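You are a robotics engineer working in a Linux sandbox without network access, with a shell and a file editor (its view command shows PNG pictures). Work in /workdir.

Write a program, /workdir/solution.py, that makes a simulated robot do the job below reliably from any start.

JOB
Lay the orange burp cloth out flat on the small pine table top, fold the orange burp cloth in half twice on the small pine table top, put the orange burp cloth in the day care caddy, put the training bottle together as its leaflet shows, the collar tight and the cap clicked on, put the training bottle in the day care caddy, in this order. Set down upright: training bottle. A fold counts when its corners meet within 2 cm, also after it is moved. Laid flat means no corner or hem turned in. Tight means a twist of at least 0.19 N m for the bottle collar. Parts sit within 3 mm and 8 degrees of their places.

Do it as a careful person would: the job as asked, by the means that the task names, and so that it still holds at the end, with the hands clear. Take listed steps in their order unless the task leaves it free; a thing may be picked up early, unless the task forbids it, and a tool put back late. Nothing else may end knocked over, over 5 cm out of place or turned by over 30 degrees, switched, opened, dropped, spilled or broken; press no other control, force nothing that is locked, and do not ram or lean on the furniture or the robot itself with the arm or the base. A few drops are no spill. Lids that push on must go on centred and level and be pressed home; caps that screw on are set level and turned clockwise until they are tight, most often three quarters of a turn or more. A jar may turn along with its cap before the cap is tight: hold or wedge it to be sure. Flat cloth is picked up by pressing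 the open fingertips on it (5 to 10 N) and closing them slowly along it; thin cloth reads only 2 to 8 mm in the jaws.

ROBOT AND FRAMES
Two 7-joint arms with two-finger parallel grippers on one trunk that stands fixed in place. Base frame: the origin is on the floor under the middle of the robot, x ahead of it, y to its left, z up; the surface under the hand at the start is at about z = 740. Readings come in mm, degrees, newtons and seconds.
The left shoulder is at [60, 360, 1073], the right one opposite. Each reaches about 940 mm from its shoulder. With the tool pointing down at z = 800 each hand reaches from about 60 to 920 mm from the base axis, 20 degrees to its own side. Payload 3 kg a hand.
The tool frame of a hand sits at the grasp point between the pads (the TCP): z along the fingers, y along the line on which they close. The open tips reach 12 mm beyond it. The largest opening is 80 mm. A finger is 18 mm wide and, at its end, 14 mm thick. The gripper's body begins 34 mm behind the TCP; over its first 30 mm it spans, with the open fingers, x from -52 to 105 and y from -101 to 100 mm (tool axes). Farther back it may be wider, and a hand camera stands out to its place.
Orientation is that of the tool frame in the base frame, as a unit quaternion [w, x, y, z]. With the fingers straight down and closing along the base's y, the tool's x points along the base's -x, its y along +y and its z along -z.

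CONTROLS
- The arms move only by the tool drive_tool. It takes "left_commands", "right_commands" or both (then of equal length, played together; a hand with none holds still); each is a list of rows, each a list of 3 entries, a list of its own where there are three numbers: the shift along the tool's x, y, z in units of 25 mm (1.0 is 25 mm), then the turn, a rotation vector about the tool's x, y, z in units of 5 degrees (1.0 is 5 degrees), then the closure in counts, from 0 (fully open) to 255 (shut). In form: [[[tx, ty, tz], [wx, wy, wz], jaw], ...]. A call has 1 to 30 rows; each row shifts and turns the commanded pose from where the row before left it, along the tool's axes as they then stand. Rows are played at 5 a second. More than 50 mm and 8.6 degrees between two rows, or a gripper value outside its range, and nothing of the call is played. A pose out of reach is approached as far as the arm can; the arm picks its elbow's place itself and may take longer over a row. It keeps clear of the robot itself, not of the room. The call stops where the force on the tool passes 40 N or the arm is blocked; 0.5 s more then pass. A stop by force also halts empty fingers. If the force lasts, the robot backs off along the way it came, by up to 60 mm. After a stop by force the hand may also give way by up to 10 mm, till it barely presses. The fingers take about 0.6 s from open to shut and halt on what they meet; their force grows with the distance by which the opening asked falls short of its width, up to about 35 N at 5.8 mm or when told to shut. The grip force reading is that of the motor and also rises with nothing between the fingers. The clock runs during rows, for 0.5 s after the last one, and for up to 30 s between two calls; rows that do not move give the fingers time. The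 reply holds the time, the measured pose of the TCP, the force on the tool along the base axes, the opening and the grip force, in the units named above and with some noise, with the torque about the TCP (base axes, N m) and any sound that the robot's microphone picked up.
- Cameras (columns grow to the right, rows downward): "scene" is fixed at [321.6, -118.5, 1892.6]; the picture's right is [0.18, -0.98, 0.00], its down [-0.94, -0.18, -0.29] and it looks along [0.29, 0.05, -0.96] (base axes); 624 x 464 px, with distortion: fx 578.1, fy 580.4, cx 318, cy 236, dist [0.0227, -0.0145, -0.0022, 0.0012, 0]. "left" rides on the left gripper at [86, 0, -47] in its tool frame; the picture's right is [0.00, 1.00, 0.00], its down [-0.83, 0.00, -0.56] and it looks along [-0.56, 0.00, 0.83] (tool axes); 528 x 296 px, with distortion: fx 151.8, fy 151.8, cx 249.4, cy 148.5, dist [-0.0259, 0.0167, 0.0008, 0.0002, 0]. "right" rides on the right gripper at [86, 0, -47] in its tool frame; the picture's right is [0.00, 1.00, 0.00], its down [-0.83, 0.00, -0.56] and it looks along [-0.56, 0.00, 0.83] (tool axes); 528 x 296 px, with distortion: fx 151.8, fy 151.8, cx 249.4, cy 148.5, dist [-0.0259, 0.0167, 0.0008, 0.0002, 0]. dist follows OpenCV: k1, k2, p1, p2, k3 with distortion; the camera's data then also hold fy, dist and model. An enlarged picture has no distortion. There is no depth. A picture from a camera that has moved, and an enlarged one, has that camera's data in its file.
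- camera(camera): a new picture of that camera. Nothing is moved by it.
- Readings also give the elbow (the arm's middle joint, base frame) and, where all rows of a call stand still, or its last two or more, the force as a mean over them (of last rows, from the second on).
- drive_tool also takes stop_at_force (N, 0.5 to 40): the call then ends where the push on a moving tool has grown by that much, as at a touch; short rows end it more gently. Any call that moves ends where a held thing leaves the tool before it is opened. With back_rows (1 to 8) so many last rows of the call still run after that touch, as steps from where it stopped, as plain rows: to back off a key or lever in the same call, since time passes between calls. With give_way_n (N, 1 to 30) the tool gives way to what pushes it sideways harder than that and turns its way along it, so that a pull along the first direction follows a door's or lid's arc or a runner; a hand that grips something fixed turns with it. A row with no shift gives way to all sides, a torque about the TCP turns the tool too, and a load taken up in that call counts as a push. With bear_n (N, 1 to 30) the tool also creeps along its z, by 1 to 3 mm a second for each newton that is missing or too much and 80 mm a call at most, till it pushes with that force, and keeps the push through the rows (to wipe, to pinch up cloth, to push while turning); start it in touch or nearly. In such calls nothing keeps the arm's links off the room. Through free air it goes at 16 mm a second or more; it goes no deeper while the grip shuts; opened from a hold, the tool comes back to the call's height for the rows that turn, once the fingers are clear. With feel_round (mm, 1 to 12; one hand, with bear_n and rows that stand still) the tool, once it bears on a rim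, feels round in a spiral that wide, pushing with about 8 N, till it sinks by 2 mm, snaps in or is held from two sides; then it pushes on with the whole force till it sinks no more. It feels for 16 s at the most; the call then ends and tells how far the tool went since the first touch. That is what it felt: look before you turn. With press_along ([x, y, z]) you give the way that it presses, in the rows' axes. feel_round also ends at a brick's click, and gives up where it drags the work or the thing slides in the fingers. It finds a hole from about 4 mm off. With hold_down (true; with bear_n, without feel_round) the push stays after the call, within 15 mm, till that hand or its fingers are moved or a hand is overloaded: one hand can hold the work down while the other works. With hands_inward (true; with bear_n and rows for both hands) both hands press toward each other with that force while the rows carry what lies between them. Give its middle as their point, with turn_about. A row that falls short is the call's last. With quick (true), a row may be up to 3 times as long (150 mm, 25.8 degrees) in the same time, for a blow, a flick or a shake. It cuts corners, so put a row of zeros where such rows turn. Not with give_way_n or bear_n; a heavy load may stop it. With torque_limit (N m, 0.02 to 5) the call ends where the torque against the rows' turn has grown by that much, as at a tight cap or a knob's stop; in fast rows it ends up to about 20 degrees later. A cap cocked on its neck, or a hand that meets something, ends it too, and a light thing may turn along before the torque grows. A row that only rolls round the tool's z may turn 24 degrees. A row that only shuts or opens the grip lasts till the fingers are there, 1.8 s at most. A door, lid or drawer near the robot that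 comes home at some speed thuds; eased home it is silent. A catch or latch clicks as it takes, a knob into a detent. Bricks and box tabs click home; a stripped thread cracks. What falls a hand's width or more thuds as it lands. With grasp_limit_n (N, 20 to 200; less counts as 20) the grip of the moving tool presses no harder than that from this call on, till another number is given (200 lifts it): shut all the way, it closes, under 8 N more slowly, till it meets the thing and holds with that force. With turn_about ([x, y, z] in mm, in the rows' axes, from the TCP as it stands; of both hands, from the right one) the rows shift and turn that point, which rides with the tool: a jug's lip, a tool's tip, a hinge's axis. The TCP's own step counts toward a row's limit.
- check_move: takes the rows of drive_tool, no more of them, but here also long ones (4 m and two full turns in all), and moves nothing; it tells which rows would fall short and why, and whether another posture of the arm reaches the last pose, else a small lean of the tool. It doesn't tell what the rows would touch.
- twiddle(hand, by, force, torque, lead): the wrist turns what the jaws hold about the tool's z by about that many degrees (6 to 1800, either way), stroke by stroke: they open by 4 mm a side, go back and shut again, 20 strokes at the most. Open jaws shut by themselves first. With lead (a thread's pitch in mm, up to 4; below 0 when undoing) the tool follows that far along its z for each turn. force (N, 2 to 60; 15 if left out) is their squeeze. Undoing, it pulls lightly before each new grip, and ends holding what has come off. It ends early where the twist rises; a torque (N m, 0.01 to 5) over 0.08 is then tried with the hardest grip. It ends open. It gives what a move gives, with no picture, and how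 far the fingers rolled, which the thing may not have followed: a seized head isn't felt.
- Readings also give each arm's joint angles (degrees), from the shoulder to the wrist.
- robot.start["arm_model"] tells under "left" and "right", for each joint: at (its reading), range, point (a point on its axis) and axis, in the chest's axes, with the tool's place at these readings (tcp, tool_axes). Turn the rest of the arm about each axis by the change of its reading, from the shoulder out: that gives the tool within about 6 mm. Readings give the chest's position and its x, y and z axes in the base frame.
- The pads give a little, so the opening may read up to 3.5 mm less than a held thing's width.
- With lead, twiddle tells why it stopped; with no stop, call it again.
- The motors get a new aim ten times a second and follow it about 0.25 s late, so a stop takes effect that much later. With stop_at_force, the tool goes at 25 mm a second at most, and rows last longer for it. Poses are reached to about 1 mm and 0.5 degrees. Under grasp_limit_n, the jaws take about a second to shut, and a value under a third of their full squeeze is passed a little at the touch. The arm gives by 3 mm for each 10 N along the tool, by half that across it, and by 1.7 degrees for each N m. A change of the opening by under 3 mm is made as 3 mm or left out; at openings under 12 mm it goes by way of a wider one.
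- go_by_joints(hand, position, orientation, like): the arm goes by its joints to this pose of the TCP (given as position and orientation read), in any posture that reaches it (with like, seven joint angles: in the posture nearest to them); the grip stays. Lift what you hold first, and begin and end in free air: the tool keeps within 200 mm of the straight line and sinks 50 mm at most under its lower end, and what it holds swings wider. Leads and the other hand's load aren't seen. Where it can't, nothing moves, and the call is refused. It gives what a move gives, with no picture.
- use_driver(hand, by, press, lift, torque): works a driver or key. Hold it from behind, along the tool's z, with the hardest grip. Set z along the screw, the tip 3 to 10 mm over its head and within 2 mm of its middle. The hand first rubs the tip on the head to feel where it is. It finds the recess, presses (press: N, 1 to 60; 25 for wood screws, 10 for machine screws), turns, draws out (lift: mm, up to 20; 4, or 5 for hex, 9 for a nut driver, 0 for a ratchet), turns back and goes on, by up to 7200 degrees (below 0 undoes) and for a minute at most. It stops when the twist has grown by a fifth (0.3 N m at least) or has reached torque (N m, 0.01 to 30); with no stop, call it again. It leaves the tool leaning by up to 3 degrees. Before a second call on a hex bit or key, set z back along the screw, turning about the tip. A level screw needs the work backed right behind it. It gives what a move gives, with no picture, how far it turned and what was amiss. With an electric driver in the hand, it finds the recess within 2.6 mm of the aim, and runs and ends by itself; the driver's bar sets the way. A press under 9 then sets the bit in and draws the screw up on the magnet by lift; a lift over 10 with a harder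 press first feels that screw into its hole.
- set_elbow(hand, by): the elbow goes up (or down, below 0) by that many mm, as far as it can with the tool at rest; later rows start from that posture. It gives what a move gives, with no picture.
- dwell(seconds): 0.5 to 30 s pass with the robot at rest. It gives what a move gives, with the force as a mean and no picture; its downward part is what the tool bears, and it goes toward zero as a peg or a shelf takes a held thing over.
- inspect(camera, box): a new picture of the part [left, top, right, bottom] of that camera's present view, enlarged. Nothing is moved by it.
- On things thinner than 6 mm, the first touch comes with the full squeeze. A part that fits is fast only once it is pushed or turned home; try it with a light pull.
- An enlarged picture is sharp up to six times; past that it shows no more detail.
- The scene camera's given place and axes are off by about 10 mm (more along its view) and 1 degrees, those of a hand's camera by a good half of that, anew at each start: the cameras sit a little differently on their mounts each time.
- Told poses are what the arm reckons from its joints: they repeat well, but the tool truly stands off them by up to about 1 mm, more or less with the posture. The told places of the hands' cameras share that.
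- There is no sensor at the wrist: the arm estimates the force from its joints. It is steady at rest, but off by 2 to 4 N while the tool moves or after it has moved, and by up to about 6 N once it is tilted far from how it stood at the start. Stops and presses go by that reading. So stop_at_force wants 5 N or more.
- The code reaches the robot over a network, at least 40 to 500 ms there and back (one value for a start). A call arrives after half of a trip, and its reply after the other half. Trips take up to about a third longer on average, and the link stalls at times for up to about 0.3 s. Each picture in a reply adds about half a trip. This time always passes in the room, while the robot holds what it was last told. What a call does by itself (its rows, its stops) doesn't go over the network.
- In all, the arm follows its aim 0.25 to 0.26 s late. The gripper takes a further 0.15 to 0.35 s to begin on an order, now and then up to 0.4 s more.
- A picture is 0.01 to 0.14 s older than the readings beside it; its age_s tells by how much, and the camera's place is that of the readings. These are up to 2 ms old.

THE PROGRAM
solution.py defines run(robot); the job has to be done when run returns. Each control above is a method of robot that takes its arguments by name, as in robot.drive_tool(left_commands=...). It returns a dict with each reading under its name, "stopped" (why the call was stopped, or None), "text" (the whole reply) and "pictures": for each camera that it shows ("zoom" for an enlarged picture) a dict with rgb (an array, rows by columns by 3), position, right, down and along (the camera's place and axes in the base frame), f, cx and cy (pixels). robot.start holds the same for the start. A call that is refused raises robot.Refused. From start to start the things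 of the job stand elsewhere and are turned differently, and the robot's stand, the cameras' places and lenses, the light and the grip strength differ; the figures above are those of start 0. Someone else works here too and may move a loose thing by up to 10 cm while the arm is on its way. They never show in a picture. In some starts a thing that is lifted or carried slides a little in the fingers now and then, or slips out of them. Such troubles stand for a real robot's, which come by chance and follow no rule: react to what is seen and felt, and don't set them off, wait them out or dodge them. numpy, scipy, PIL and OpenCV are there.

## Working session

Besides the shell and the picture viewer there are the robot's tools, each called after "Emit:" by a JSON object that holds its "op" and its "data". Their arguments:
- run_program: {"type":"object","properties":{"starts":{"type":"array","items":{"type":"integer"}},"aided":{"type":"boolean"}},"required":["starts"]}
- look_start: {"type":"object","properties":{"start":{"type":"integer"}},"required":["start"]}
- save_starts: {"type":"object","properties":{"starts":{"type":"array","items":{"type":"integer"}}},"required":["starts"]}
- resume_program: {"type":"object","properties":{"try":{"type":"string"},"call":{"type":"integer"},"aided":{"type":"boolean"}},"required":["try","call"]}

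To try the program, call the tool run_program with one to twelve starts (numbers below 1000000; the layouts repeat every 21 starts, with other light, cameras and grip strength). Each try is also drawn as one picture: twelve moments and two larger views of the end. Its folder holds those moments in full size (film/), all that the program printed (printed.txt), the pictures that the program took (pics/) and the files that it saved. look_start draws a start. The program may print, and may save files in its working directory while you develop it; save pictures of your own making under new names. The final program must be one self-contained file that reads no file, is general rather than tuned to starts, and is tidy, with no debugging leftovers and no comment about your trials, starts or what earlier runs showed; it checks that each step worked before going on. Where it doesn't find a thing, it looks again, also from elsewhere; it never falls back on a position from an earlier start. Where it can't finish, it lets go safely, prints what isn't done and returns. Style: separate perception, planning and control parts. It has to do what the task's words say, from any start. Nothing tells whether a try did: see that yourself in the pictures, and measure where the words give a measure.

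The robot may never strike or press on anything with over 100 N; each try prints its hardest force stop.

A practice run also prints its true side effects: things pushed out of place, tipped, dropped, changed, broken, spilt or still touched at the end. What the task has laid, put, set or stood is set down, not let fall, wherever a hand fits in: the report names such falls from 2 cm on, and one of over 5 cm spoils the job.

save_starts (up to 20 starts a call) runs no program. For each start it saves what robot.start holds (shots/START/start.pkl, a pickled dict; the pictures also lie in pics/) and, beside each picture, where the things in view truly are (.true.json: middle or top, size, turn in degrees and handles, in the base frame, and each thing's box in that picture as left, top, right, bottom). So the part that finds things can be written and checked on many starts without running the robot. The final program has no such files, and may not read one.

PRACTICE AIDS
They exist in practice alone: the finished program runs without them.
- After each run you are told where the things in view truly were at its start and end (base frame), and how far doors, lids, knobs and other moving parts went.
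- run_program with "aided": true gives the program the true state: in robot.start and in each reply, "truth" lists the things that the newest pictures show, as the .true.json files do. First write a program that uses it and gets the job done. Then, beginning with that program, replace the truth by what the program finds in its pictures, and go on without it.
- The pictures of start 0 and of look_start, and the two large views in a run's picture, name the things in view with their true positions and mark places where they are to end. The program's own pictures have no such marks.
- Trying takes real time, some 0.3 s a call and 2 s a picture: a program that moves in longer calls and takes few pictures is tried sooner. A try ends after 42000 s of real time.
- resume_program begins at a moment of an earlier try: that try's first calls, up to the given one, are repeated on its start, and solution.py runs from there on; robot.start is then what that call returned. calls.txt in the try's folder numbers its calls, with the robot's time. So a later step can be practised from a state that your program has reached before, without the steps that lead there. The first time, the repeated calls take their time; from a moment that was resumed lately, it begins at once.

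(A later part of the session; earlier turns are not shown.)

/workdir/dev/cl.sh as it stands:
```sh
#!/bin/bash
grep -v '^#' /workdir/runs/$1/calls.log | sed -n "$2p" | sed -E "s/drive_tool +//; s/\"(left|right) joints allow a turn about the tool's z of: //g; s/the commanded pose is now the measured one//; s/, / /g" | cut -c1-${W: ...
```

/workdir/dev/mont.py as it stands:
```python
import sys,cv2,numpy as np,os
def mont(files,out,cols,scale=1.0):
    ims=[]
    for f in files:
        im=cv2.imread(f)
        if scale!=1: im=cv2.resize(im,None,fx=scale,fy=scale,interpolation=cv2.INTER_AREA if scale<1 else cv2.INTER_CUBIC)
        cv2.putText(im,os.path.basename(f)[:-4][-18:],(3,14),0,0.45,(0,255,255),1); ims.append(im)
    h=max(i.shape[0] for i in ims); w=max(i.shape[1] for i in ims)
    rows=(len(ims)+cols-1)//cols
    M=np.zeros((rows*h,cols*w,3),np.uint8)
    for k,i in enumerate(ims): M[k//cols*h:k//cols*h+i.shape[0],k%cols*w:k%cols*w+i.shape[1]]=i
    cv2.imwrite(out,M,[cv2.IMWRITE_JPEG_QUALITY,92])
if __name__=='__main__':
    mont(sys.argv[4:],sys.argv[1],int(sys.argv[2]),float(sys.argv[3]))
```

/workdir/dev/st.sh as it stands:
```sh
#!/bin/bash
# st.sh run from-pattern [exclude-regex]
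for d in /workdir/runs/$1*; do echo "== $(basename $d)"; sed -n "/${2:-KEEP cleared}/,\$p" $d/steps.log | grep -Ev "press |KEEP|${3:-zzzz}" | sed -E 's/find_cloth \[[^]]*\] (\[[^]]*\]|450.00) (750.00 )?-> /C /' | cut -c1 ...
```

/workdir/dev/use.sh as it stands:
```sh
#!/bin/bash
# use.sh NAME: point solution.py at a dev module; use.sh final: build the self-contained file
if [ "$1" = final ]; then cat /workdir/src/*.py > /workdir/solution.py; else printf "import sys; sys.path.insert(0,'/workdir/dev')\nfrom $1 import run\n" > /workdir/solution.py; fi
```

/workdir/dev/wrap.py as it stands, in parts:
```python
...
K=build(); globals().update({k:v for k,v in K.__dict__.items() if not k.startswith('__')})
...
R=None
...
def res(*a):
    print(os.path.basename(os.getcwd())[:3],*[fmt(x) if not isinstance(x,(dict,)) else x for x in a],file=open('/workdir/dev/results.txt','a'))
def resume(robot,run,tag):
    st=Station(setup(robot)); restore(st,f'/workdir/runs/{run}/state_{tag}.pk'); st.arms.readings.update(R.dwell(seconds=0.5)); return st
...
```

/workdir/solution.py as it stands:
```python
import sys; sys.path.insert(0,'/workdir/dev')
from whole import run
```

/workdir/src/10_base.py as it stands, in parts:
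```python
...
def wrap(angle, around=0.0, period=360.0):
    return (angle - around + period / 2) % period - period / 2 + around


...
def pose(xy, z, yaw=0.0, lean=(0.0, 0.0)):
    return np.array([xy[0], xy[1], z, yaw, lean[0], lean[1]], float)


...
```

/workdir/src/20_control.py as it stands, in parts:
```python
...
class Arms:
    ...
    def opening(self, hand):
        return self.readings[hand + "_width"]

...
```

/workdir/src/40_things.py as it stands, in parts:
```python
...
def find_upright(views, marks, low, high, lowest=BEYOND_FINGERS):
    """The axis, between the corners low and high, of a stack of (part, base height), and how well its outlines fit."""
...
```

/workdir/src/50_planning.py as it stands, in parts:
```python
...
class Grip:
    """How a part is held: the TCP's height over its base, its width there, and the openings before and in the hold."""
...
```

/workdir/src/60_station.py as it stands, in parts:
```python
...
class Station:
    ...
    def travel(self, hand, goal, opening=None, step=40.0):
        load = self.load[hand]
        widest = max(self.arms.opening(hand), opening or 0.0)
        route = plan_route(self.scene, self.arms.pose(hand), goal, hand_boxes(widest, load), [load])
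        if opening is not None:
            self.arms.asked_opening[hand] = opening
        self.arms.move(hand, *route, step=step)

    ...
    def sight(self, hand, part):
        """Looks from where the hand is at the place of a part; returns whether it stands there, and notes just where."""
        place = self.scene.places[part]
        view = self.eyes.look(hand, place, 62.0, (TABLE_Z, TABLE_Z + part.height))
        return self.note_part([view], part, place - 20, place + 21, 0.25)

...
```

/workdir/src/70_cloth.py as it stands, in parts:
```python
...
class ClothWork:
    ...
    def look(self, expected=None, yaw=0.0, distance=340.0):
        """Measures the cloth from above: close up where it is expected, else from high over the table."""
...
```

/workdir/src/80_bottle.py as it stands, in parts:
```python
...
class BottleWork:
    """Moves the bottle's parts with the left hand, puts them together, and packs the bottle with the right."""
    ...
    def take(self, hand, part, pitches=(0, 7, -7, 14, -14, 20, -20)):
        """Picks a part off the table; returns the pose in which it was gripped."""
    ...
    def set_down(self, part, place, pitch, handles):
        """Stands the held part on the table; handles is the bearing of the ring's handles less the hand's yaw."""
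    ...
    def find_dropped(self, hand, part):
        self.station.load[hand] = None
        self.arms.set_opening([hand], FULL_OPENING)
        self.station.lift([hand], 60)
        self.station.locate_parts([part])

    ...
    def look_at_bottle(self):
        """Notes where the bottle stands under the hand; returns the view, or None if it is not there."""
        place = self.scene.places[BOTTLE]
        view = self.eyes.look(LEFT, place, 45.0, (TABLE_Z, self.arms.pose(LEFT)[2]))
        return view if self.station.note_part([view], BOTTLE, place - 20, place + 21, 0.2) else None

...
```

```bash
cd /workdir; W=170 dev/st.sh 093 "KEEP flat" "find_front|can_follow"
```

```text
== 093_start0
140 pinch 48.00 -> True
141 find_hem [535.4  90.1] 180.35 16.00 -> 109.58
141 find_hem [535.4  90.1] 0.35 16.00 -> 120.31
141 pinched_evenly left -> True
142 find_hem [ 538.6 -219.2] 180.35 16.00 -> 112.53
142 find_hem [ 538.6 -219.2] 0.35 16.00 -> 117.31
142 pinched_evenly right -> True
160 C 0.497 Box[552.4 -57.3][142.3 383.5]1.7 [[494,-251],[627,-245],[616,136],[483,121]] TRUE [[492,-253,741],[494,-254,741],[489,124,741],[483,124,741]] top 756 0.51 gap
160 fold_once -> None
176 C 0.497 Box[ 530.4 -107.9][382.2 146.9]-0.9 [[349,-170],[720,-171],[716,-38],[340,-33]] TRUE [[723,-175,741],[724,-173,741],[346,-163,741],[347,-170,740]] top 756 0.5
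179 find_hem [ 408.9 -107.9] 180.00 100.00 -> 64.73
193 C 0.498 Box[ 522.4 -110.6][381.5 145.5]-1.8 [[343,-171],[711,-179],[711,-44],[334,-34]] TRUE [[715,-181,741],[715,-180,741],[342,-165,741],[342,-171,740]] top 755 0.5
196 find_hem [ 409.1 -110.6] 180.00 100.00 -> 68.27
210 C 0.499 Box[ 517.4 -109.8][384.4 144.1]-2.2 [[341,-173],[707,-180],[711,-47],[328,-36]] TRUE [[710,-183,741],[711,-181,741],[338,-165,740],[338,-172,740]] top 755 0.5
213 find_hem [ 408.8 -109.8] 180.00 100.00 -> 74.30
213 turn_to_edge 90.00 -> 14.30
219 scoop -116.74 -> [ 356.3 -116.7  745. ]
228 C 0.265 Box[ 621.  -111.7][196.7 147. ]0.4 [[524,-183],[707,-181],[718,-42],[529,-39]] TRUE [[709,-183,741],[710,-181,741],[712,-171,744],[716,-177,744]] top 758 0.27
228 fold_again -> None
232 find_caddy Box[708.8 -83.8][720. 935.]0.0 -> Box[ 567.3 -396.8][340. 210.]0.2
249 C 0.269 Box[ 427.9 -111.4][196.5 148.8]-7.1 [[324,-172],[513,-194],[534,-52],[350,-32]] TRUE [[351,-31,741],[350,-32,741],[347,-43,744],[344,-36,744]] top 756 0.27 ga
252 find_hem [ 409.  -111.4] 180.00 100.00 -> 80.07
266 C 0.268 Box[ 432.2 -113. ][197.8 146.5]-1.6 [[332,-178],[523,-188],[533,-45],[349,-38]] TRUE [[349,-37,741],[349,-38,741],[346,-50,744],[343,-43,744]] top 756 0.26 ga
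269 find_hem [ 408.9 -113. ] 180.00 100.00 -> 72.55
269 turn_to_edge 180.00 -> 12.55
275 scoop -90.42 -> [356.4 -90.4 745. ]
286 C 0.262 Box[ 582.5 -396.2][192.1 147.8]2.4 [[491,-471],[678,-464],[675,-322],[495,-331]] TRUE [[495,-330,746],[494,-331,745],[492,-343,748],[487,-339,747]] top 760 0.
286 pack -> None
292 find_upright ((bottle 740.00)) [706.2 319.9] [747.2 360.9] -> ([726.5 339.2] 0.82) (err [-0.5 -0.8] tz 740.00 tilt 0)
292 hover_over left bottle (0 7 -7 14 -14 20 -20) -> [726.5 339.2 832.  -86.7   0.   -0. ]
296 take left bottle -> [726.5 339.2 832.  -86.7   0.   -0. ]
296 plan_bench -> [463.9  -1.3]
303 set_down bottle [463.9  -1.3] 0.00 160.72 -> None
304 find_upright ((bottle 740.00)) [443.9 -21.3] [484.9  19.7] -> ([464.2  -2.1] 0.82) (err [ 0.2 -0.1] tz 740.00 tilt 0)
304 shift bottle -> None
307 find_upright ((name band 740.00)) [720.7 101.7] [761.7 142.7] -> ([739.7 121.9] 0.81) (err [-0.3 -0.1] tz 740.00 tilt 0)
307 hover_over left name band (0) -> [739.7 121.9 763.  -34.3   0.   -0. ]
311 take left name band (0) -> [739.7 121.9 763.  -34.3   0.   -0. ]
315 find_upright ((bottle 740.00)) [444.2 -22.1] [485.2  18.9] -> ([464.2  -1.8] 0.70) (err [0.2 0.2] tz 740.00 tilt 0)
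315 find_upright ((name band 859.90)) [439.8 -25.6] [488.8  23.4] 2.00 -> ([463.3  -0.6] 0.61) (err [-0.7  1.4] tz 859.00 tilt 0)
315 offset_in_hand name band -> 1.12
315 bring_over_bottle name band -86.85 -> [464.2  -1.8 883.  -86.9   0.    0. ]
318 lower_onto_bottle name band [464.2  -1.8 883.  -86.9   0.    0. ] -> True
324 find_upright ((name band 744.00)) [444.2 -21.8] [485.2  19.2] -> ([463.9  -1.6] 0.42) (err [-0.1  0.4] tz 745.00 tilt 0)
324 find_upright ((name band 744.00)) [451.9 -13.6] [476.9  11.4] -> ([463.9  -1.6] 0.42) (err [-0.1  0.4] tz 745.00 tilt 0)
324 sits_right name band -> True
324 fit name band -> None
327 find_upright ((handle ring 740.00)) [435.7 189.2] [476.7 230.2] -> ([455.5 209.2] 0.75) (err [-0.5  0.2] tz 740.00 tilt 0)
327 find_handles [455.5 209.2] 740.00 -> 74.00 74.00
327 hover_over left handle ring (0) -> [ 455.5  209.2  753.5 -105.9   -0.    -0. ]
331 take left handle ring (0) -> [ 455.5  209.2  753.5 -105.9   -0.    -0. ]
335 find_upright ((name band 744.00)) [443.9 -21.6] [484.9  19.4] -> ([464.2  -1.6] 0.43) (err [0.2 0.4] tz 745.00 tilt 0)
335 find_upright ((handle ring 860.30)) [439.9 -25.6] [488.9  23.4] 2.00 -> ([463.4  -0.6] 0.69) (err [-0.6  1.4] tz 859.00 tilt 0)
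335 offset_in_hand handle ring -> 1.12
335 bring_over_bottle handle ring -86.83 -> [464.2  -1.6 873.5 -86.8   0.    0. ]
339 lower_onto_bottle handle ring [464.2  -1.6 873.5 -86.8   0.    0. ] -> True
345 find_upright ((name band 744.00) (handle ring 818.00)) [444.2 -21.6] [485.2  19.4] -> ([464.4  -1.8] 0.46) (err [0.4 0.2] tz 745.00 tilt 0)
345 find_handles [464.4  -1.8] 818.00 -> 92.00 92.00
345 find_upright ((handle ring 818.00)) [452.4 -13.8] [477.4  11.2] -> ([464.4  -2.1] 0.56) (err [ 0.4 -0.1] tz 818.00 tilt 0)
345 sits_right handle ring -> True
345 fit handle ring -> None
348 find_upright ((air vent 740.00)) [397.5 318.7] [438.5 359.7] -> ([417.2 339.2] 0.86) (err [-0.8  0.2] tz 740.00 tilt 0)
348 hover_over left air vent (0) -> [417.2 339.2 767.  -88.4   0.   -0. ]
352 take left air vent (0) -> [417.2 339.2 767.  -88.4   0.   -0. ]
356 find_upright ((name band 744.00) (handle ring 818.00)) [444.4 -21.8] [485.4  19.2] -> ([464.2  -2.1] 0.48) (err [ 0.2 -0.1] tz 745.00 tilt 0)
356 find_handles [464.2  -2.1] 818.00 -> 92.00 92.00
356 find_upright ((air vent 859.90)) [440.1 -25.4] [489.1  23.6] 2.00 -> ([463.4  -2.4] 0.39) (err [-0.6 -1.4] tz 859.00 tilt 1)
356 offset_in_hand air vent -> 1.25
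356 bring_over_bottle air vent -86.82 -> [464.2  -2.1 887.  -86.8   0.    0. ]
359 lower_onto_bottle air vent [464.2  -2.1 887.  -86.8   0.    0. ] -> True
365 find_upright ((name band 744.00) (handle ring 818.00)) [444.2 -22.1] [485.2  18.9] -> ([464.4  -1.8] 0.44) (err [0.4 0.2] tz 745.00 tilt 0)
365 find_handles [464.4  -1.8] 818.00 -> 92.00 92.00
365 find_upright ((air vent 828.00)) [452.4 -13.8] [477.4  11.2] -> ([464.4  -2.1] 0.80) (err [-0.6 -0.1] tz 828.00 tilt 0)
365 sits_right air vent -> True
365 fit air vent -> None
368 find_upright ((nipple 740.00)) [547.  274.9] [588.  315.9] -> ([565.7 296.4] 0.79) (err [-1.3  0.4] tz 740.00 tilt 0)
368 hover_over left nipple (0) -> [565.7 296.4 757.  -32.3   0.   -0. ]
372 take left nipple (0) -> [565.7 296.4 757.  -32.3   0.   -0. ]
376 find_upright ((name band 744.00) (handle ring 818.00)) [444.4 -21.8] [485.4  19.2] -> ([464.2  -1.8] 0.45) (err [0.2 0.2] tz 745.00 tilt 0)
376 find_handles [464.2  -1.8] 818.00 -> 92.00 92.00
376 find_upright ((nipple 872.00)) [440.4 -25.4] [489.4  23.6] 2.00 -> ([473.1  13.9] 0.07) (err [ 9.1 16.9] tz 865.00 tilt 2)
376 ! offset_in_hand nipple the nipple slipped out of the hand
376 ! bring_over_bottle nipple -86.82 the nipple slipped out of the hand
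386 find_upright ((nipple 740.00)) [ 348.9 -301.3] [1008.9  393.7] -> ([998.9  97.9] 0.22) (err [533.9  98.9] tz 841.00 tilt 0)
392 find_upright ((nipple 740.00)) [ 348.9 -301.3] [1008.9  393.7] -> ([989.9 359.2] 0.04) (err [524.9 360.2] tz 841.00 tilt 0)
398 find_upright ((nipple 740.00)) [ 348.9 -301.3] [1008.9  393.7] -> ([446.7   3.7] 0.15) (err [-18.3   4.7] tz 841.00 tilt 0)
398 ! find_dropped left nipple the nipple was not found standing on the table
398 ! fit nipple the nipple was not found standing on the table
398 ! assemble the nipple was not found standing on the table
398 > let_go
406 let_go -> None
== 093_start18
155 pinch 48.00 -> True
156 find_hem [507.9  89.6] 180.17 16.00 -> 114.55
156 find_hem [507.9  89.6] 0.17 16.00 -> 119.20
156 pinched_evenly left -> True
157 find_hem [ 508.6 -219. ] 180.17 16.00 -> 111.72
157 find_hem [ 508.6 -219. ] 0.17 16.00 -> 119.42
157 pinched_evenly right -> True
175 C 0.500 Box[524.4 -59.4][142.8 382.8]0.5 [[464,-251],[596,-246],[591,133],[457,122]] TRUE [[461,-252,741],[463,-255,741],[458,124,741],[455,123,741]] top 755 0.52 gap
175 fold_once -> None
191 C 0.501 Box[ 428.5 -103.5][384.1 148.3]-4.1 [[243,-157],[616,-175],[619,-43],[242,-20]] TRUE [[616,-179,741],[619,-178,741],[240,-154,741],[240,-157,741]] top 755 0.5
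194 find_hem [ 309.8 -103.5] 180.00 100.00 -> 67.14
208 C 0.500 Box[ 423.8 -108. ][382.6 149.1]-2.3 [[242,-168],[613,-174],[613,-41],[236,-29]] TRUE [[614,-177,741],[617,-176,741],[238,-165,740],[239,-168,741]] top 756 0.5
211 find_hem [ 309.4 -108. ] 180.00 100.00 -> 71.22
211 turn_to_edge 90.00 -> 11.22
221 scoop -112.17 -> [ 256.9 -112.2  745. ]
230 C 0.266 Box[ 528.2 -112.1][197.4 147.1]0.4 [[433,-185],[624,-174],[625,-39],[434,-40]] TRUE [[608,-179,741],[611,-177,741],[621,-172,744],[625,-175,743]] top 760 0.28
230 fold_again -> None
234 find_caddy Box[609.4 -81.9][720. 935.]0.0 -> Box[ 468.8 -397.3][340. 210.]-0.1
251 C 0.267 Box[ 332.9 -110.5][197.9 148.1]-0.7 [[234,-180],[425,-185],[431,-40],[239,-46]] TRUE [[256,-42,741],[253,-43,741],[243,-49,743],[239,-46,740]] top 759 0.26 ga
254 find_hem [ 310.3 -110.5] 180.00 100.00 -> 73.19
254 turn_to_edge 180.00 -> 13.19
264 scoop -97.54 -> [257.8 -97.5 745. ]
275 C None TRUE [[569,-200,741],[567,-198,741],[406,-330,748],[386,-328,749]] top 804 0.33 gaps [3, 20, 223]
278 C None TRUE [[569,-200,741],[567,-198,741],[406,-330,748],[386,-328,749]] top 804 0.33 gaps [3, 20, 223]
281 C None TRUE [[569,-200,741],[567,-198,741],[406,-330,748],[386,-328,749]] top 804 0.33 gaps [3, 20, 223]
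281 ! pack the cloth does not lie in the caddy
281 > let_go
294 let_go -> None
```

```bash
cd /workdir && W=250 dev/cl.sh 093_start18 262,273; echo; W=220 dev/cl.sh 093_start0 369,378; ls runs/093_start0/pics | grep png | tail -12 | tr '\n' ' '
```

```text
262 404.5 r[4] [244.8 -98.7 763.3] F[1.1 -2.1 -1.1] Tz0.26 w79.7 g0.1 E[-222 -209 1139] [[290.0 -130.0]"]
263 407.7 r[13] [291.5 -97.2 769.6] F[-0.4 -0.1 0.3] Tz0.08 w79.7 g0.0 E[-200 -167 1116] [[40.0 -120.0]"]
264 410.9 {'grasp_limit_n': 200} r[10] [254.2 -97.6 757.5] F[3.0 0.4 3.9] Tz0.04 w2.4 g8.0 E[-219 -199 1128] [[290.0 -130.0]"]
265 415.8 r[21] [408.1 -96.1 1005.6] F[-0.7 -0.8 -0.7] Tz0.25 w2.4 g7.4 E[-69 -113 1243] [[220.0 -140.0]"]
266 419.2 r[14] [606.1 -381.6 1009.8] F[-0.4 -0.1 -1.1] Tz0.2 w2.4 g7.9 E[190 -160 1295] [[250.0 -110.0]"]
267 425.7 r[29] [424.9 -381.2 769.2] F[0.8 -0.3 0.1] Tz0.16 w2.4 g8.2 E[183 -126 1265] [[260.0 -60.0]"]
268 427.4 r[1] [425.0 -381.1 769.4] F[0.6 -0.4 -0.3] Tz0.19 w43.7 g0.0 E[183 -127 1265] [[260.0 -60.0]"]
269 429.3 r[6] [384.5 -381.6 769.9] F[0.9 -1.1 0.6] Tz0.16 w43.7 g0.1 E[163 -129 1278] [[270.0 -50.0]"]
270 430.4 r[2] [384.2 -381.4 779.7] F[0.4 -1.0 -2.2] Tz0.05 w43.7 g0.0 E[155 -133 1286] [[270.0 -60.0]"]
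271 432.0 r[5] [384.5 -381.0 920.6] F[0.8 0.7 -1.7] Tz0.07 w43.7 g0.0 E[25 -125 1298] [[260.0 -160.0]"]
272 433.1 r[2] [384.2 -381.1 963.7] F[-0.6 -0.4 -1.8] Tz-0.12 w79.7 g0.1 E[3 -119 1284] [[260.0 -160.0]"]
273 434.6 r[4] [519.8 -334.2 963.3] F[-0.3 0.2 -0.8] Tz0.12 w79.7 g0.1 E[87 -79 1237] [[240.0 -140.0]"]

369 623.3 l[3] [566.0 295.8 793.7] F[-0.4 0.1 -2.0] Tz-0.08 w47.5 g0.0 E[264 357 1327] [[230.0 -190.0]"]
370 625.6 {'stop_at_force': 9.0} l[8] [565.4 296.6 756.4] F[-0.4 1.2 -1.7] Tz-0.05 w47.5 g0.0 E[289 354 1305] [[230.0 -190.0]"]
371 628.0 {'grasp_limit_n': 20} l[3] [565.3 296.6 756.4] F[-0.2 0.8 -1.2] Tz-0.05 w26.9 g1.4 E[289 354 1305] [[230.0 -190.0]"]
372 629.3 l[3] [566.0 295.9 771.1] F[-0.5 0.3 -1.7] Tz0.0 w26.7 g0.2 E[280 355 1314] [[230.0 -190.0]"]
373 630.9 l[4] [566.2 295.2 890.1] F[-0.2 0.4 -2.2] Tz0.0 w26.8 g0.3 E[198 355 1368] [[220.0 -140.0]"]
374 633.8 l[11] [466.2 -2.1 887.5] F[-0.1 0.6 -1.2] Tz-0.01 w26.8 g0.2 E[211 283 1352] [[200.0 -160.0]"]
375 634.8 l[1] [464.4 -1.4 889.0] F[-0.4 -0.9 -1.3] Tz0.03 w26.8 g0.7 E[207 284 1354] [[200.0 -160.0]"]
376 None inspect {'camera': 'left' 'box': [84 81 435 278]} 
377 636.6 l[1] [464.4 -1.8 888.8] F[0.3 -1.2 -1.3] Tz0.08 w80.0 g0.0 E[207 284 1354] [[200.0 -160.0]"]
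378 637.7 l[2] [464.3 -1.9 899.6] F[-0.5 0.1 -0.9] Tz0.04 w80.0 g0.0 E[201 286 1358] [[200.0 -160.0]"]
392_zoom.png 395_zoom.png 404_zoom.png 413_zoom.png 416_zoom.png 425_zoom.png 432_zoom.png 435_zoom.png 438_zoom.png 441_zoom.png 444_zoom.png 447_zoom.png 
```

```bash
cd /workdir && ls runs/093_start0/pics | grep png | tr '\n' ' ' | cut -c700-1500; echo; ls runs/093_start18/film; grep -n "inspect\|camera" runs/093_start0/calls.txt | tail -12 | cut -c1-100
```

```text
_zoom.png 337_zoom.png 349_zoom.png 352_zoom.png 361_zoom.png 370_zoom.png 373_zoom.png 382_zoom.png 392_zoom.png 395_zoom.png 404_zoom.png 413_zoom.png 416_zoom.png 425_zoom.png 432_zoom.png 435_zoom.png 438_zoom.png 441_zoom.png 444_zoom.png 447_zoom.png 

00_0s.png
01_24s.png
02_48s.png
03_72s.png
04_95s.png
05_120s.png
06_161s.png
07_201s.png
08_253s.png
09_316s.png
10_395s.png
11_468s.png
345:345 588.9 s inspect
348:348 593.0 s inspect
356:356 606.0 s inspect
365:365 616.3 s inspect
368:368 621.8 s inspect
376:376 635.0 s inspect
383:383 643.3 s inspect
386:386 646.4 s inspect
389:389 651.7 s inspect
392:392 655.4 s inspect
395:395 661.0 s inspect
398:398 663.9 s inspect
```

View /workdir/runs/093_start18/film.png

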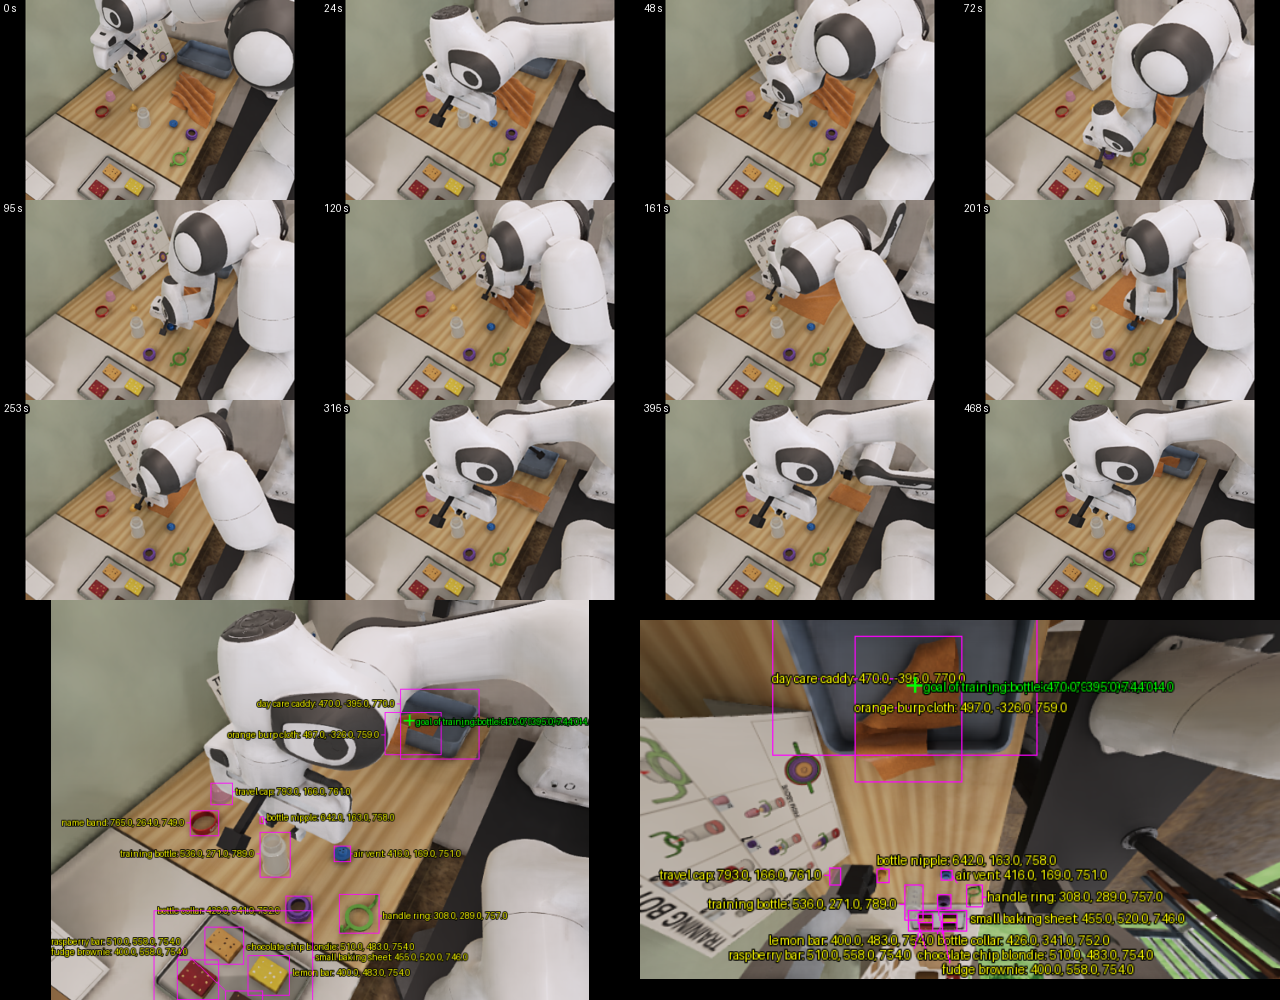

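```bash
cd /workdir && W=150 dev/cl.sh 093_start0 1,400 | grep "grasp_limit_n': 200} r\[10"; cd runs/093_start0/pics && python ../../../dev/mont.py /tmp/m.jpg 2 1 416_zoom.png 425_zoom.png 413_zoom.png 404_zoom.png; grep -l -i nipple /workdir/dev/*.py | head; grep -n -i "nipple" /workdir/NOTES* 2>/dev/null | head
```

```text
219 374.1 {'grasp_limit_n': 200} r[10] [351.4 -117.3 758.5] F[1.7 -0.8 8.7] Tz-0.08 w2.2 g35.2 E[-78 -90 1196] [[300.0 -50.0]"]
275 474.2 {'grasp_limit_n': 200} r[10] [352.0 -90.3 758.6] F[3.2 -2.7 7.0] Tz0.03 w3.0 g35.0 E[-126 -101 1144] [[300.0 -10.0]"]
/workdir/dev/asm.py
/workdir/dev/collect.py
/workdir/dev/layouts.py
/workdir/dev/t_cal.py
/workdir/dev/t_col.py
/workdir/dev/t_prof.py
/workdir/dev/t_scene.py
/workdir/dev/t_true.py
/workdir/dev/wrap.py
```

View /tmp/m.jpg

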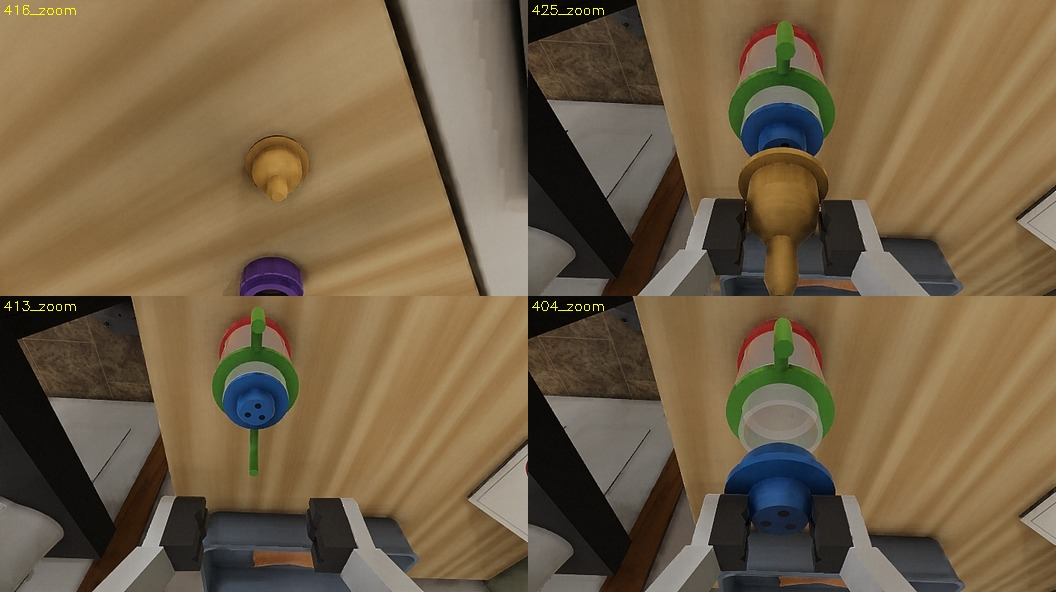

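```bash
cd /workdir && grep -n -i "nipple" dev/asm.py | cut -c1-220; grep -l -i "nipple" runs/0[0-7]*/printed.txt | tr '\n' ' '; for f in $(grep -l -i "nipple" runs/0[0-7]*/printed.txt); do echo == $f; grep -i -A3 "nipple" $f | cut -c1-170 | head -9; done | head -60
```

```text
2:NAMES=dict(bottle='training bottle',band='name band',ring='handle ring',vent='air vent',nipple='bottle nipple',collar='bottle collar',cap='travel cap')
27:    pick(b,'nipple',757,-90,w=27,W=55); b.cam(h); b.go(h,[*S,945]); b.go(h,[*S,880],None,25); b.go(h,[*S,858.5],None,4,quiet=False); side(b,S,850,50); b.grip(h,50,n=1); b.rel(h,[0,0,80]); state(b,'bottle','nipple'); s
29:    b.multi({h:[(None,None)]*4},bear_n=8,quiet=False); side(b,S,850,50); state(b,'bottle','ring','vent','nipple','collar')
46:    b.grip(h,62,n=1,quiet=True); b.rel(h,[0,0,90]); state(b,'bottle','collar','nipple'); side(b,S,850,50)
56:    pick(b,'nipple',757,-90,w=27,W=55); b.cam(h); b.go(h,[*S,945]); b.go(h,[*S,880],None,25); b.go(h,[*S,858.5],None,4,quiet=False); side(b,S,850,50); b.grip(h,50,n=1); b.rel(h,[0,0,80]); state(b,'bottle','nipple'); s
58:    b.multi({h:[(None,None)]*4},bear_n=8,quiet=False); side(b,S,850,50); state(b,'bottle','ring','vent','nipple','collar')
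73:    b.grip(h,62,n=1,quiet=True); b.rel(h,[0,0,90]); state(b,'bottle','collar','nipple'); side(b,S,850,50)
88:    b.rel(h,[0,0,7],4); b.grip(h,54,n=1,quiet=True); b.rel(h,[0,0,90]); roll(b,h,180); state(b,'bottle','collar','nipple'); side(b,S,850,50)
runs/003_start0/printed.txt runs/004_start19/printed.txt runs/005_start19/printed.txt runs/006_start19/printed.txt runs/007_start19/printed.txt == runs/003_start0/printed.txt
[{'name': 'orange burp cloth', 'centre': [529.0, -68.0, 751.0], 'corners': [[379.0, 89.0, 742.0], [441.0, -174.0, 741.0], [679.0, -225.0, 745.0], [620.0, 39.0, 741.0]], '
{'position': array([ 321.6, -118.5, 1892.6]), 'right': array([ 0.1833, -0.9831,  0.    ]), 'down': array([-0.9393, -0.1751, -0.295 ]), 'along': array([ 0.29  ,  0.0541, -
2.57 times; it has an f, cx and cy of its own
{'position': array([ 321.6, -118.5, 1892.6]), 'right': array([ 0.1833, -0.9831,  0.    ]), 'down': array([-0.9393, -0.1751, -0.295 ]), 'along': array([ 0.29  ,  0.0541, -
--
{'stopped': None, 'text': "time: 4.7\nleft_position: [513.3, 231.3, 1074.5]\nleft_orientation: [0.0, 0.0, 1.0, 0.0]\nleft_force: [-0.9, 0.0, -0.6]\nleft_ft_torque: [-0.02
== runs/004_start19/printed.txt
   TRUTH {'name': 'bottle nipple', 'centre': [623.0, 209.0, 758.0], 'size': [41.0, 41.0, 37.0], 'yaw': -128.0, 'tilt': 0, 'foot_top_z': [740.0, 777.0]}
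   TRUTH {'name': 'bottle collar', 'centre': [608.0, 298.0, 752.0], 'size': [54.0, 54.0, 24.0], 'yaw': 83.0, 'tilt': 0, 'foot_top_z': [740.0, 764.0]}
   TRUTH {'name': 'travel cap', 'centre': [765.0, 359.0, 761.0], 'size': [53.0, 53.0, 43.0], 'yaw': 167.0, 'tilt': 0, 'foot_top_z': [740.0, 783.0]}
[3.0 /8] go left p=[619.8, 248.9, 900.0] F=[-0.2, -0.6, 1.3] T=[0.12, -0.04, 0.02] w=80.0 g=0.0 
== runs/005_start19/printed.txt
[63.3 /130] at bottle nipple left p=[626.3, 209.7, 866.8] F=[0.0, 0.0, 0.7] T=[-0.09, -0.05, 0.17] w=1.0 g=0.1 ['stops so far: 2, the hardest at 71 N', 'stopped in row 3 
[64.8 /138] grip left p=[626.3, 209.6, 867.0] F=[-0.6, 0.2, 1.8] T=[-0.11, -0.16, -0.04] w=0.0 g=28.0 ['stops so far: 2, the hardest at 71 N']
[66.0 /142] go left p=[622.7, 208.5, 929.6] F=[-0.3, 0.1, 0.4] T=[0.0, 0.04, 0.11] w=0.0 g=28.3 ['stops so far: 2, the hardest at 71 N']
[68.8 /146] go left p=[527.7, 190.0, 873.4] F=[0.0, 0.1, 1.6] T=[-0.07, -0.08, 0.02] w=0.0 g=27.8 ['stops so far: 2, the hardest at 71 N']
--
   TRUTH {'name': 'bottle nipple', 'centre': [623.0, 209.0, 758.0], 'size': [41.0, 41.0, 37.0], 'yaw': -128.0, 'tilt': 0, 'foot_top_z': [740.0, 777.0]}
[71.9 /150] go left p=[528.5, 190.4, 849.4] F=[0.4, 1.7, 2.1] T=[-0.16, -0.07, 0.04] w=0.0 g=27.6 ['stops so far: 2, the hardest at 71 N']
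   TRUTH {'name': 'training bottle', 'centre': [624.0, 209.0, 826.0], 'size': [64.0, 64.0, 98.0], 'yaw': -171.0, 'tilt': 0, 'foot_top_z': [777.0, 875.0]}
   TRUTH {'name': 'bottle nipple', 'centre': [623.0, 209.0, 758.0], 'size': [41.0, 41.0, 37.0], 'yaw': -128.0, 'tilt': 0, 'foot_top_z': [740.0, 777.0]}
== runs/006_start19/printed.txt
[69.5 /30] at bottle nipple left p=[622.5, 206.9, 793.2] F=[-1.1, -0.2, 3.7] T=[0.0, 0.16, 0.06] w=55.5 g=0.0 ['stops so far: 1, the hardest at 49 N', 'stopped in row 4 (
[72.7 /42] grip left p=[622.4, 207.3, 795.1] F=[-0.4, 0.7, 2.4] T=[-0.22, 0.03, 0.0] w=0.0 g=12.8 ['stops so far: 1, the hardest at 49 N']
[74.3 /44] go left p=[622.8, 210.1, 928.6] F=[0.2, 1.0, 0.0] T=[-0.12, -0.18, -0.06] w=0.0 g=12.3 ['stops so far: 1, the hardest at 49 N']
[77.6 /47] go left p=[529.2, 188.8, 876.6] F=[0.1, 0.6, 1.8] T=[-0.11, -0.07, 0.07] w=0.0 g=12.6 ['stops so far: 1, the hardest at 49 N']
--
   TRUTH {'name': 'bottle nipple', 'centre': [623.0, 209.0, 758.0], 'size': [41.0, 41.0, 37.0], 'yaw': -128.0, 'tilt': 0, 'foot_top_z': [740.0, 777.0]}
[79.6 /51] go left p=[527.9, 190.7, 862.7] F=[0.1, 0.8, 1.4] T=[-0.07, -0.02, 0.12] w=0.0 g=13.2 ['stops so far: 1, the hardest at 49 N', "stopped in row 5 (left hand): t
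   TRUTH {'name': 'training bottle', 'centre': [529.0, 190.0, 789.0], 'size': [64.0, 64.0, 98.0], 'yaw': -166.0, 'tilt': 0, 'foot_top_z': [740.0, 838.0]}
   TRUTH {'name': 'bottle nipple', 'centre': [623.0, 209.0, 758.0], 'size': [41.0, 41.0, 37.0], 'yaw': -128.0, 'tilt': 0, 'foot_top_z': [740.0, 777.0]}
== runs/007_start19/printed.txt
[70.5 /7] at bottle nipple left p=[623.2, 209.4, 757.8] F=[0.1, 1.3, 1.2] T=[-0.1, 0.05, 0.23] w=55.5 g=0.2 
[73.4 /10] grip left p=[623.6, 209.3, 758.0] F=[-0.5, 1.4, 3.0] T=[-0.14, -0.14, 0.08] w=14.8 g=20.1 
[75.2 /15] go left p=[623.3, 209.2, 929.8] F=[0.5, 0.3, 1.3] T=[-0.14, 0.02, -0.03] w=14.8 g=20.0 
[79.2 /22] go left p=[527.7, 189.7, 875.9] F=[0.5, 0.3, 0.6] T=[-0.04, 0.14, 0.11] w=14.8 g=20.0 
   TRUTH {'name': 'bottle nipple', 'centre': [527.0, 190.0, 877.0], 'size': [41.0, 41.0, 37.0], 'yaw': -75.0, 'tilt': 1, 'foot_top_z': [858.0, 896.0]}
[81.2 /29] go left p=[528.4, 190.1, 864.0] F=[0.2, 0.9, 1.7] T=[0.0, -0.05, 0.06] w=15.0 g=20.9 ["stopped in row 6 (left hand): the force on the tool changed by as much a
   TRUTH {'name': 'bottle nipple', 'centre': [528.0, 190.0, 865.0], 'size': [41.0, 41.0, 37.0], 'yaw': -75.0, 'tilt': 2, 'foot_top_z': [846.0, 884.0]}
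[82.7 /34] grip left p=[528.2, 190.6, 863.8] F=[-0.2, 1.1, 0.7] T=[-0.06, 0.03, 0.15] w=56.0 g=0.1 
   TRUTH {'name': 'bottle nipple', 'centre': [556.0, 302.0, 751.0], 'size': [41.0, 41.0, 37.0], 'yaw': -33.0, 'tilt': 116, 'foot_top_z': [723.0, 780.0]}
```

```bash
cd /workdir && grep KEEP runs/093_start0/steps.log | tr '\n' ' '; cat > dev/e3.py <<'E'
from wrap import *
import wrap
def run(robot):
    st=resume(robot,'093_start0','vent'); b=BottleWork(st); a=st.arms; R=wrap.R
    def tr():
        t=R.truth['bottle nipple']; p=a.pose(LEFT); return 'off',np.array(t['centre'][:2])-p[:2],'grip h',p[2]-t['foot_top_z'][0],'tilt',t['tilt'],'w',a.opening(LEFT),'g',a.readings['left_grasp_force']
    for h,w,c in((17,24,24),(16,21,21),(33,8,8),(33,5,5),(13,38,37)):
        K.GRIPS[NIPPLE]=Grip(h,w,52,c)
        try:
            g=b.take(LEFT,NIPPLE,[0]); st.eyes.look(LEFT); res(h,c,'lifted',*tr())
            st.travel(LEFT,pose(st.scene.places[BOTTLE],872+h,-87),step=30.); v=b.look_at_bottle(); here=a.pose(LEFT)
            s,sc=find_upright([v],[(NIPPLE,here[2]-h)],here[:2]-24,here[:2]+25,WHOLE_PICTURE); res('   over',*tr(),'seen',s-here[:2],sc,R.n)
            p=st.scene.places[NIPPLE]; b.set_down(NIPPLE,p,0.,0.); res('   down',st.sight(LEFT,NIPPLE),st.scene.places[NIPPLE]-p,R.truth['bottle nipple']['tilt'])
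        except Trouble as e: res(h,c,str(e)); b.find_dropped(LEFT,NIPPLE)
E
dev/use.sh e3; : > dev/results.txt
```

```text
60 KEEP cleared 60 128 KEEP flat 128 160 KEEP fold1 160 228 KEEP fold2 228 286 KEEP packed 286 324 KEEP band 324 345 KEEP ring 345 365 KEEP vent 365 
```

Emit:
{"op": "resume_program", "data": {"try": "093_start0", "call": 365, "aided": true}}

```text
start 0: the program ran to its end; ended at 788 s after 110 calls; force stops 0; side effects: none; picture: runs/094_start0/film.png
truly, at the start (base frame, mm): orange burp cloth middle [529.0, -68.0, 751.0], its own corners [[441.0, -174.0, 741.0], [679.0, -225.0, 745.0], [620.0, 39.0, 741.0], [379.0, 89.0, 742.0]], 60% lying open; small pine table top top [710.0, -82.0, 740.0], turned 90.0 degrees; day caddy top [570.0, -395.0, 744.0], turned -90.0 degrees; training bottle middle [588.0, 118.0, 789.0], turned 34.0 degrees; name band middle [740.0, 122.0, 749.0], turned 53.0 degrees; handle ring middle [458.0, 172.0, 757.0], turned 69.0 degrees; air vent middle [418.0, 339.0, 751.0], turned -42.0 degrees; bottle nipple middle [567.0, 296.0, 758.0], turned 58.0 degrees; bottle collar middle [659.0, 233.0, 752.0], turned 110.0 degrees; travel cap middle [829.0, 279.0, 761.0], turned -152.0 degrees; day care caddy middle [570.0, -395.0, 770.0], turned -90.0 degrees; lemon bar middle [500.0, 483.0, 754.0], turned -89.0 degrees; chocolate chip blondie middle [610.0, 483.0, 754.0], turned -93.0 degrees; small baking sheet middle [555.0, 520.0, 746.0], turned -90.0 degrees
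truly, at the end (base frame, mm): orange burp cloth middle [584.0, -396.0, 747.0], its own corners [[495.0, -330.0, 746.0], [494.0, -331.0, 745.0], [492.0, -343.0, 748.0], [487.0, -339.0, 747.0]], 27% lying open; small pine table top top [710.0, -82.0, 740.0], turned 90.0 degrees; day caddy top [570.0, -395.0, 744.0], turned -90.0 degrees; training bottle middle [465.0, -2.0, 789.0], turned 37.0 degrees; name band middle [464.0, -2.0, 754.0], turned 0.0 degrees; handle ring middle [465.0, -2.0, 835.0], turned 92.0 degrees; air vent middle [465.0, -2.0, 839.0], turned -40.0 degrees; bottle nipple middle [566.0, 294.0, 758.0], turned 13.0 degrees; bottle collar middle [659.0, 233.0, 752.0], turned 110.0 degrees; travel cap middle [829.0, 279.0, 761.0], turned -152.0 degrees; chocolate chip blondie middle [610.0, 483.0, 754.0], turned -93.0 degrees; lemon bar middle [500.0, 483.0, 754.0], turned -89.0 degrees; small baking sheet middle [555.0, 520.0, 746.0], turned -90.0 degrees; raspberry bar middle [610.0, 558.0, 754.0], turned -91.0 degrees; fudge brownie middle [500.0, 558.0, 754.0], turned -87.0 degrees; day care caddy middle [570.0, -395.0, 770.0], turned -90.0 degrees
```

```bash
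cd /workdir && cat dev/results.txt
```

```text
094 17 24 lifted off [ 0.7 -0.6] grip h 16.80 tilt 0 w 23.90 g 1.60
094    over off [ 0.  -1.8] grip h 17.00 tilt 0 w 23.90 g 2.40 seen [-3.5 16.2] 0.08 13
094    down True [ 0.5 -1.2] 0
094 16 21 lifted off [ 0.6 -0.7] grip h 15.80 tilt 0 w 20.60 g 3.40
094    over off [ 0.4 -1.7] grip h 15.70 tilt 1 w 20.60 g 2.80 seen [ 1.  21.2] 0.07 31
094    down True [ 0.8 -0.5] 0
094 33 8 lifted off [0.2 0.1] grip h 34.50 tilt 1 w 10.40 g 18.00
094    over off [ 0.2 -0.2] grip h 35.10 tilt 1 w 10.40 g 18.00 seen [-1.   0.7] 0.50 50
094    down True [-1.5  0.8] 0
094 33 5 the nipple could not be gripped
094 13 37 lifted off [ 0.7 -1.1] grip h 26.90 tilt 0 w 36.10 g 0.00
094    over off [102.1 296.1] grip h 144.10 tilt 0 w 36.10 g 0.00 seen [-29. -29.] 0.00 103
094    down True [0.2 0.2] 0
```

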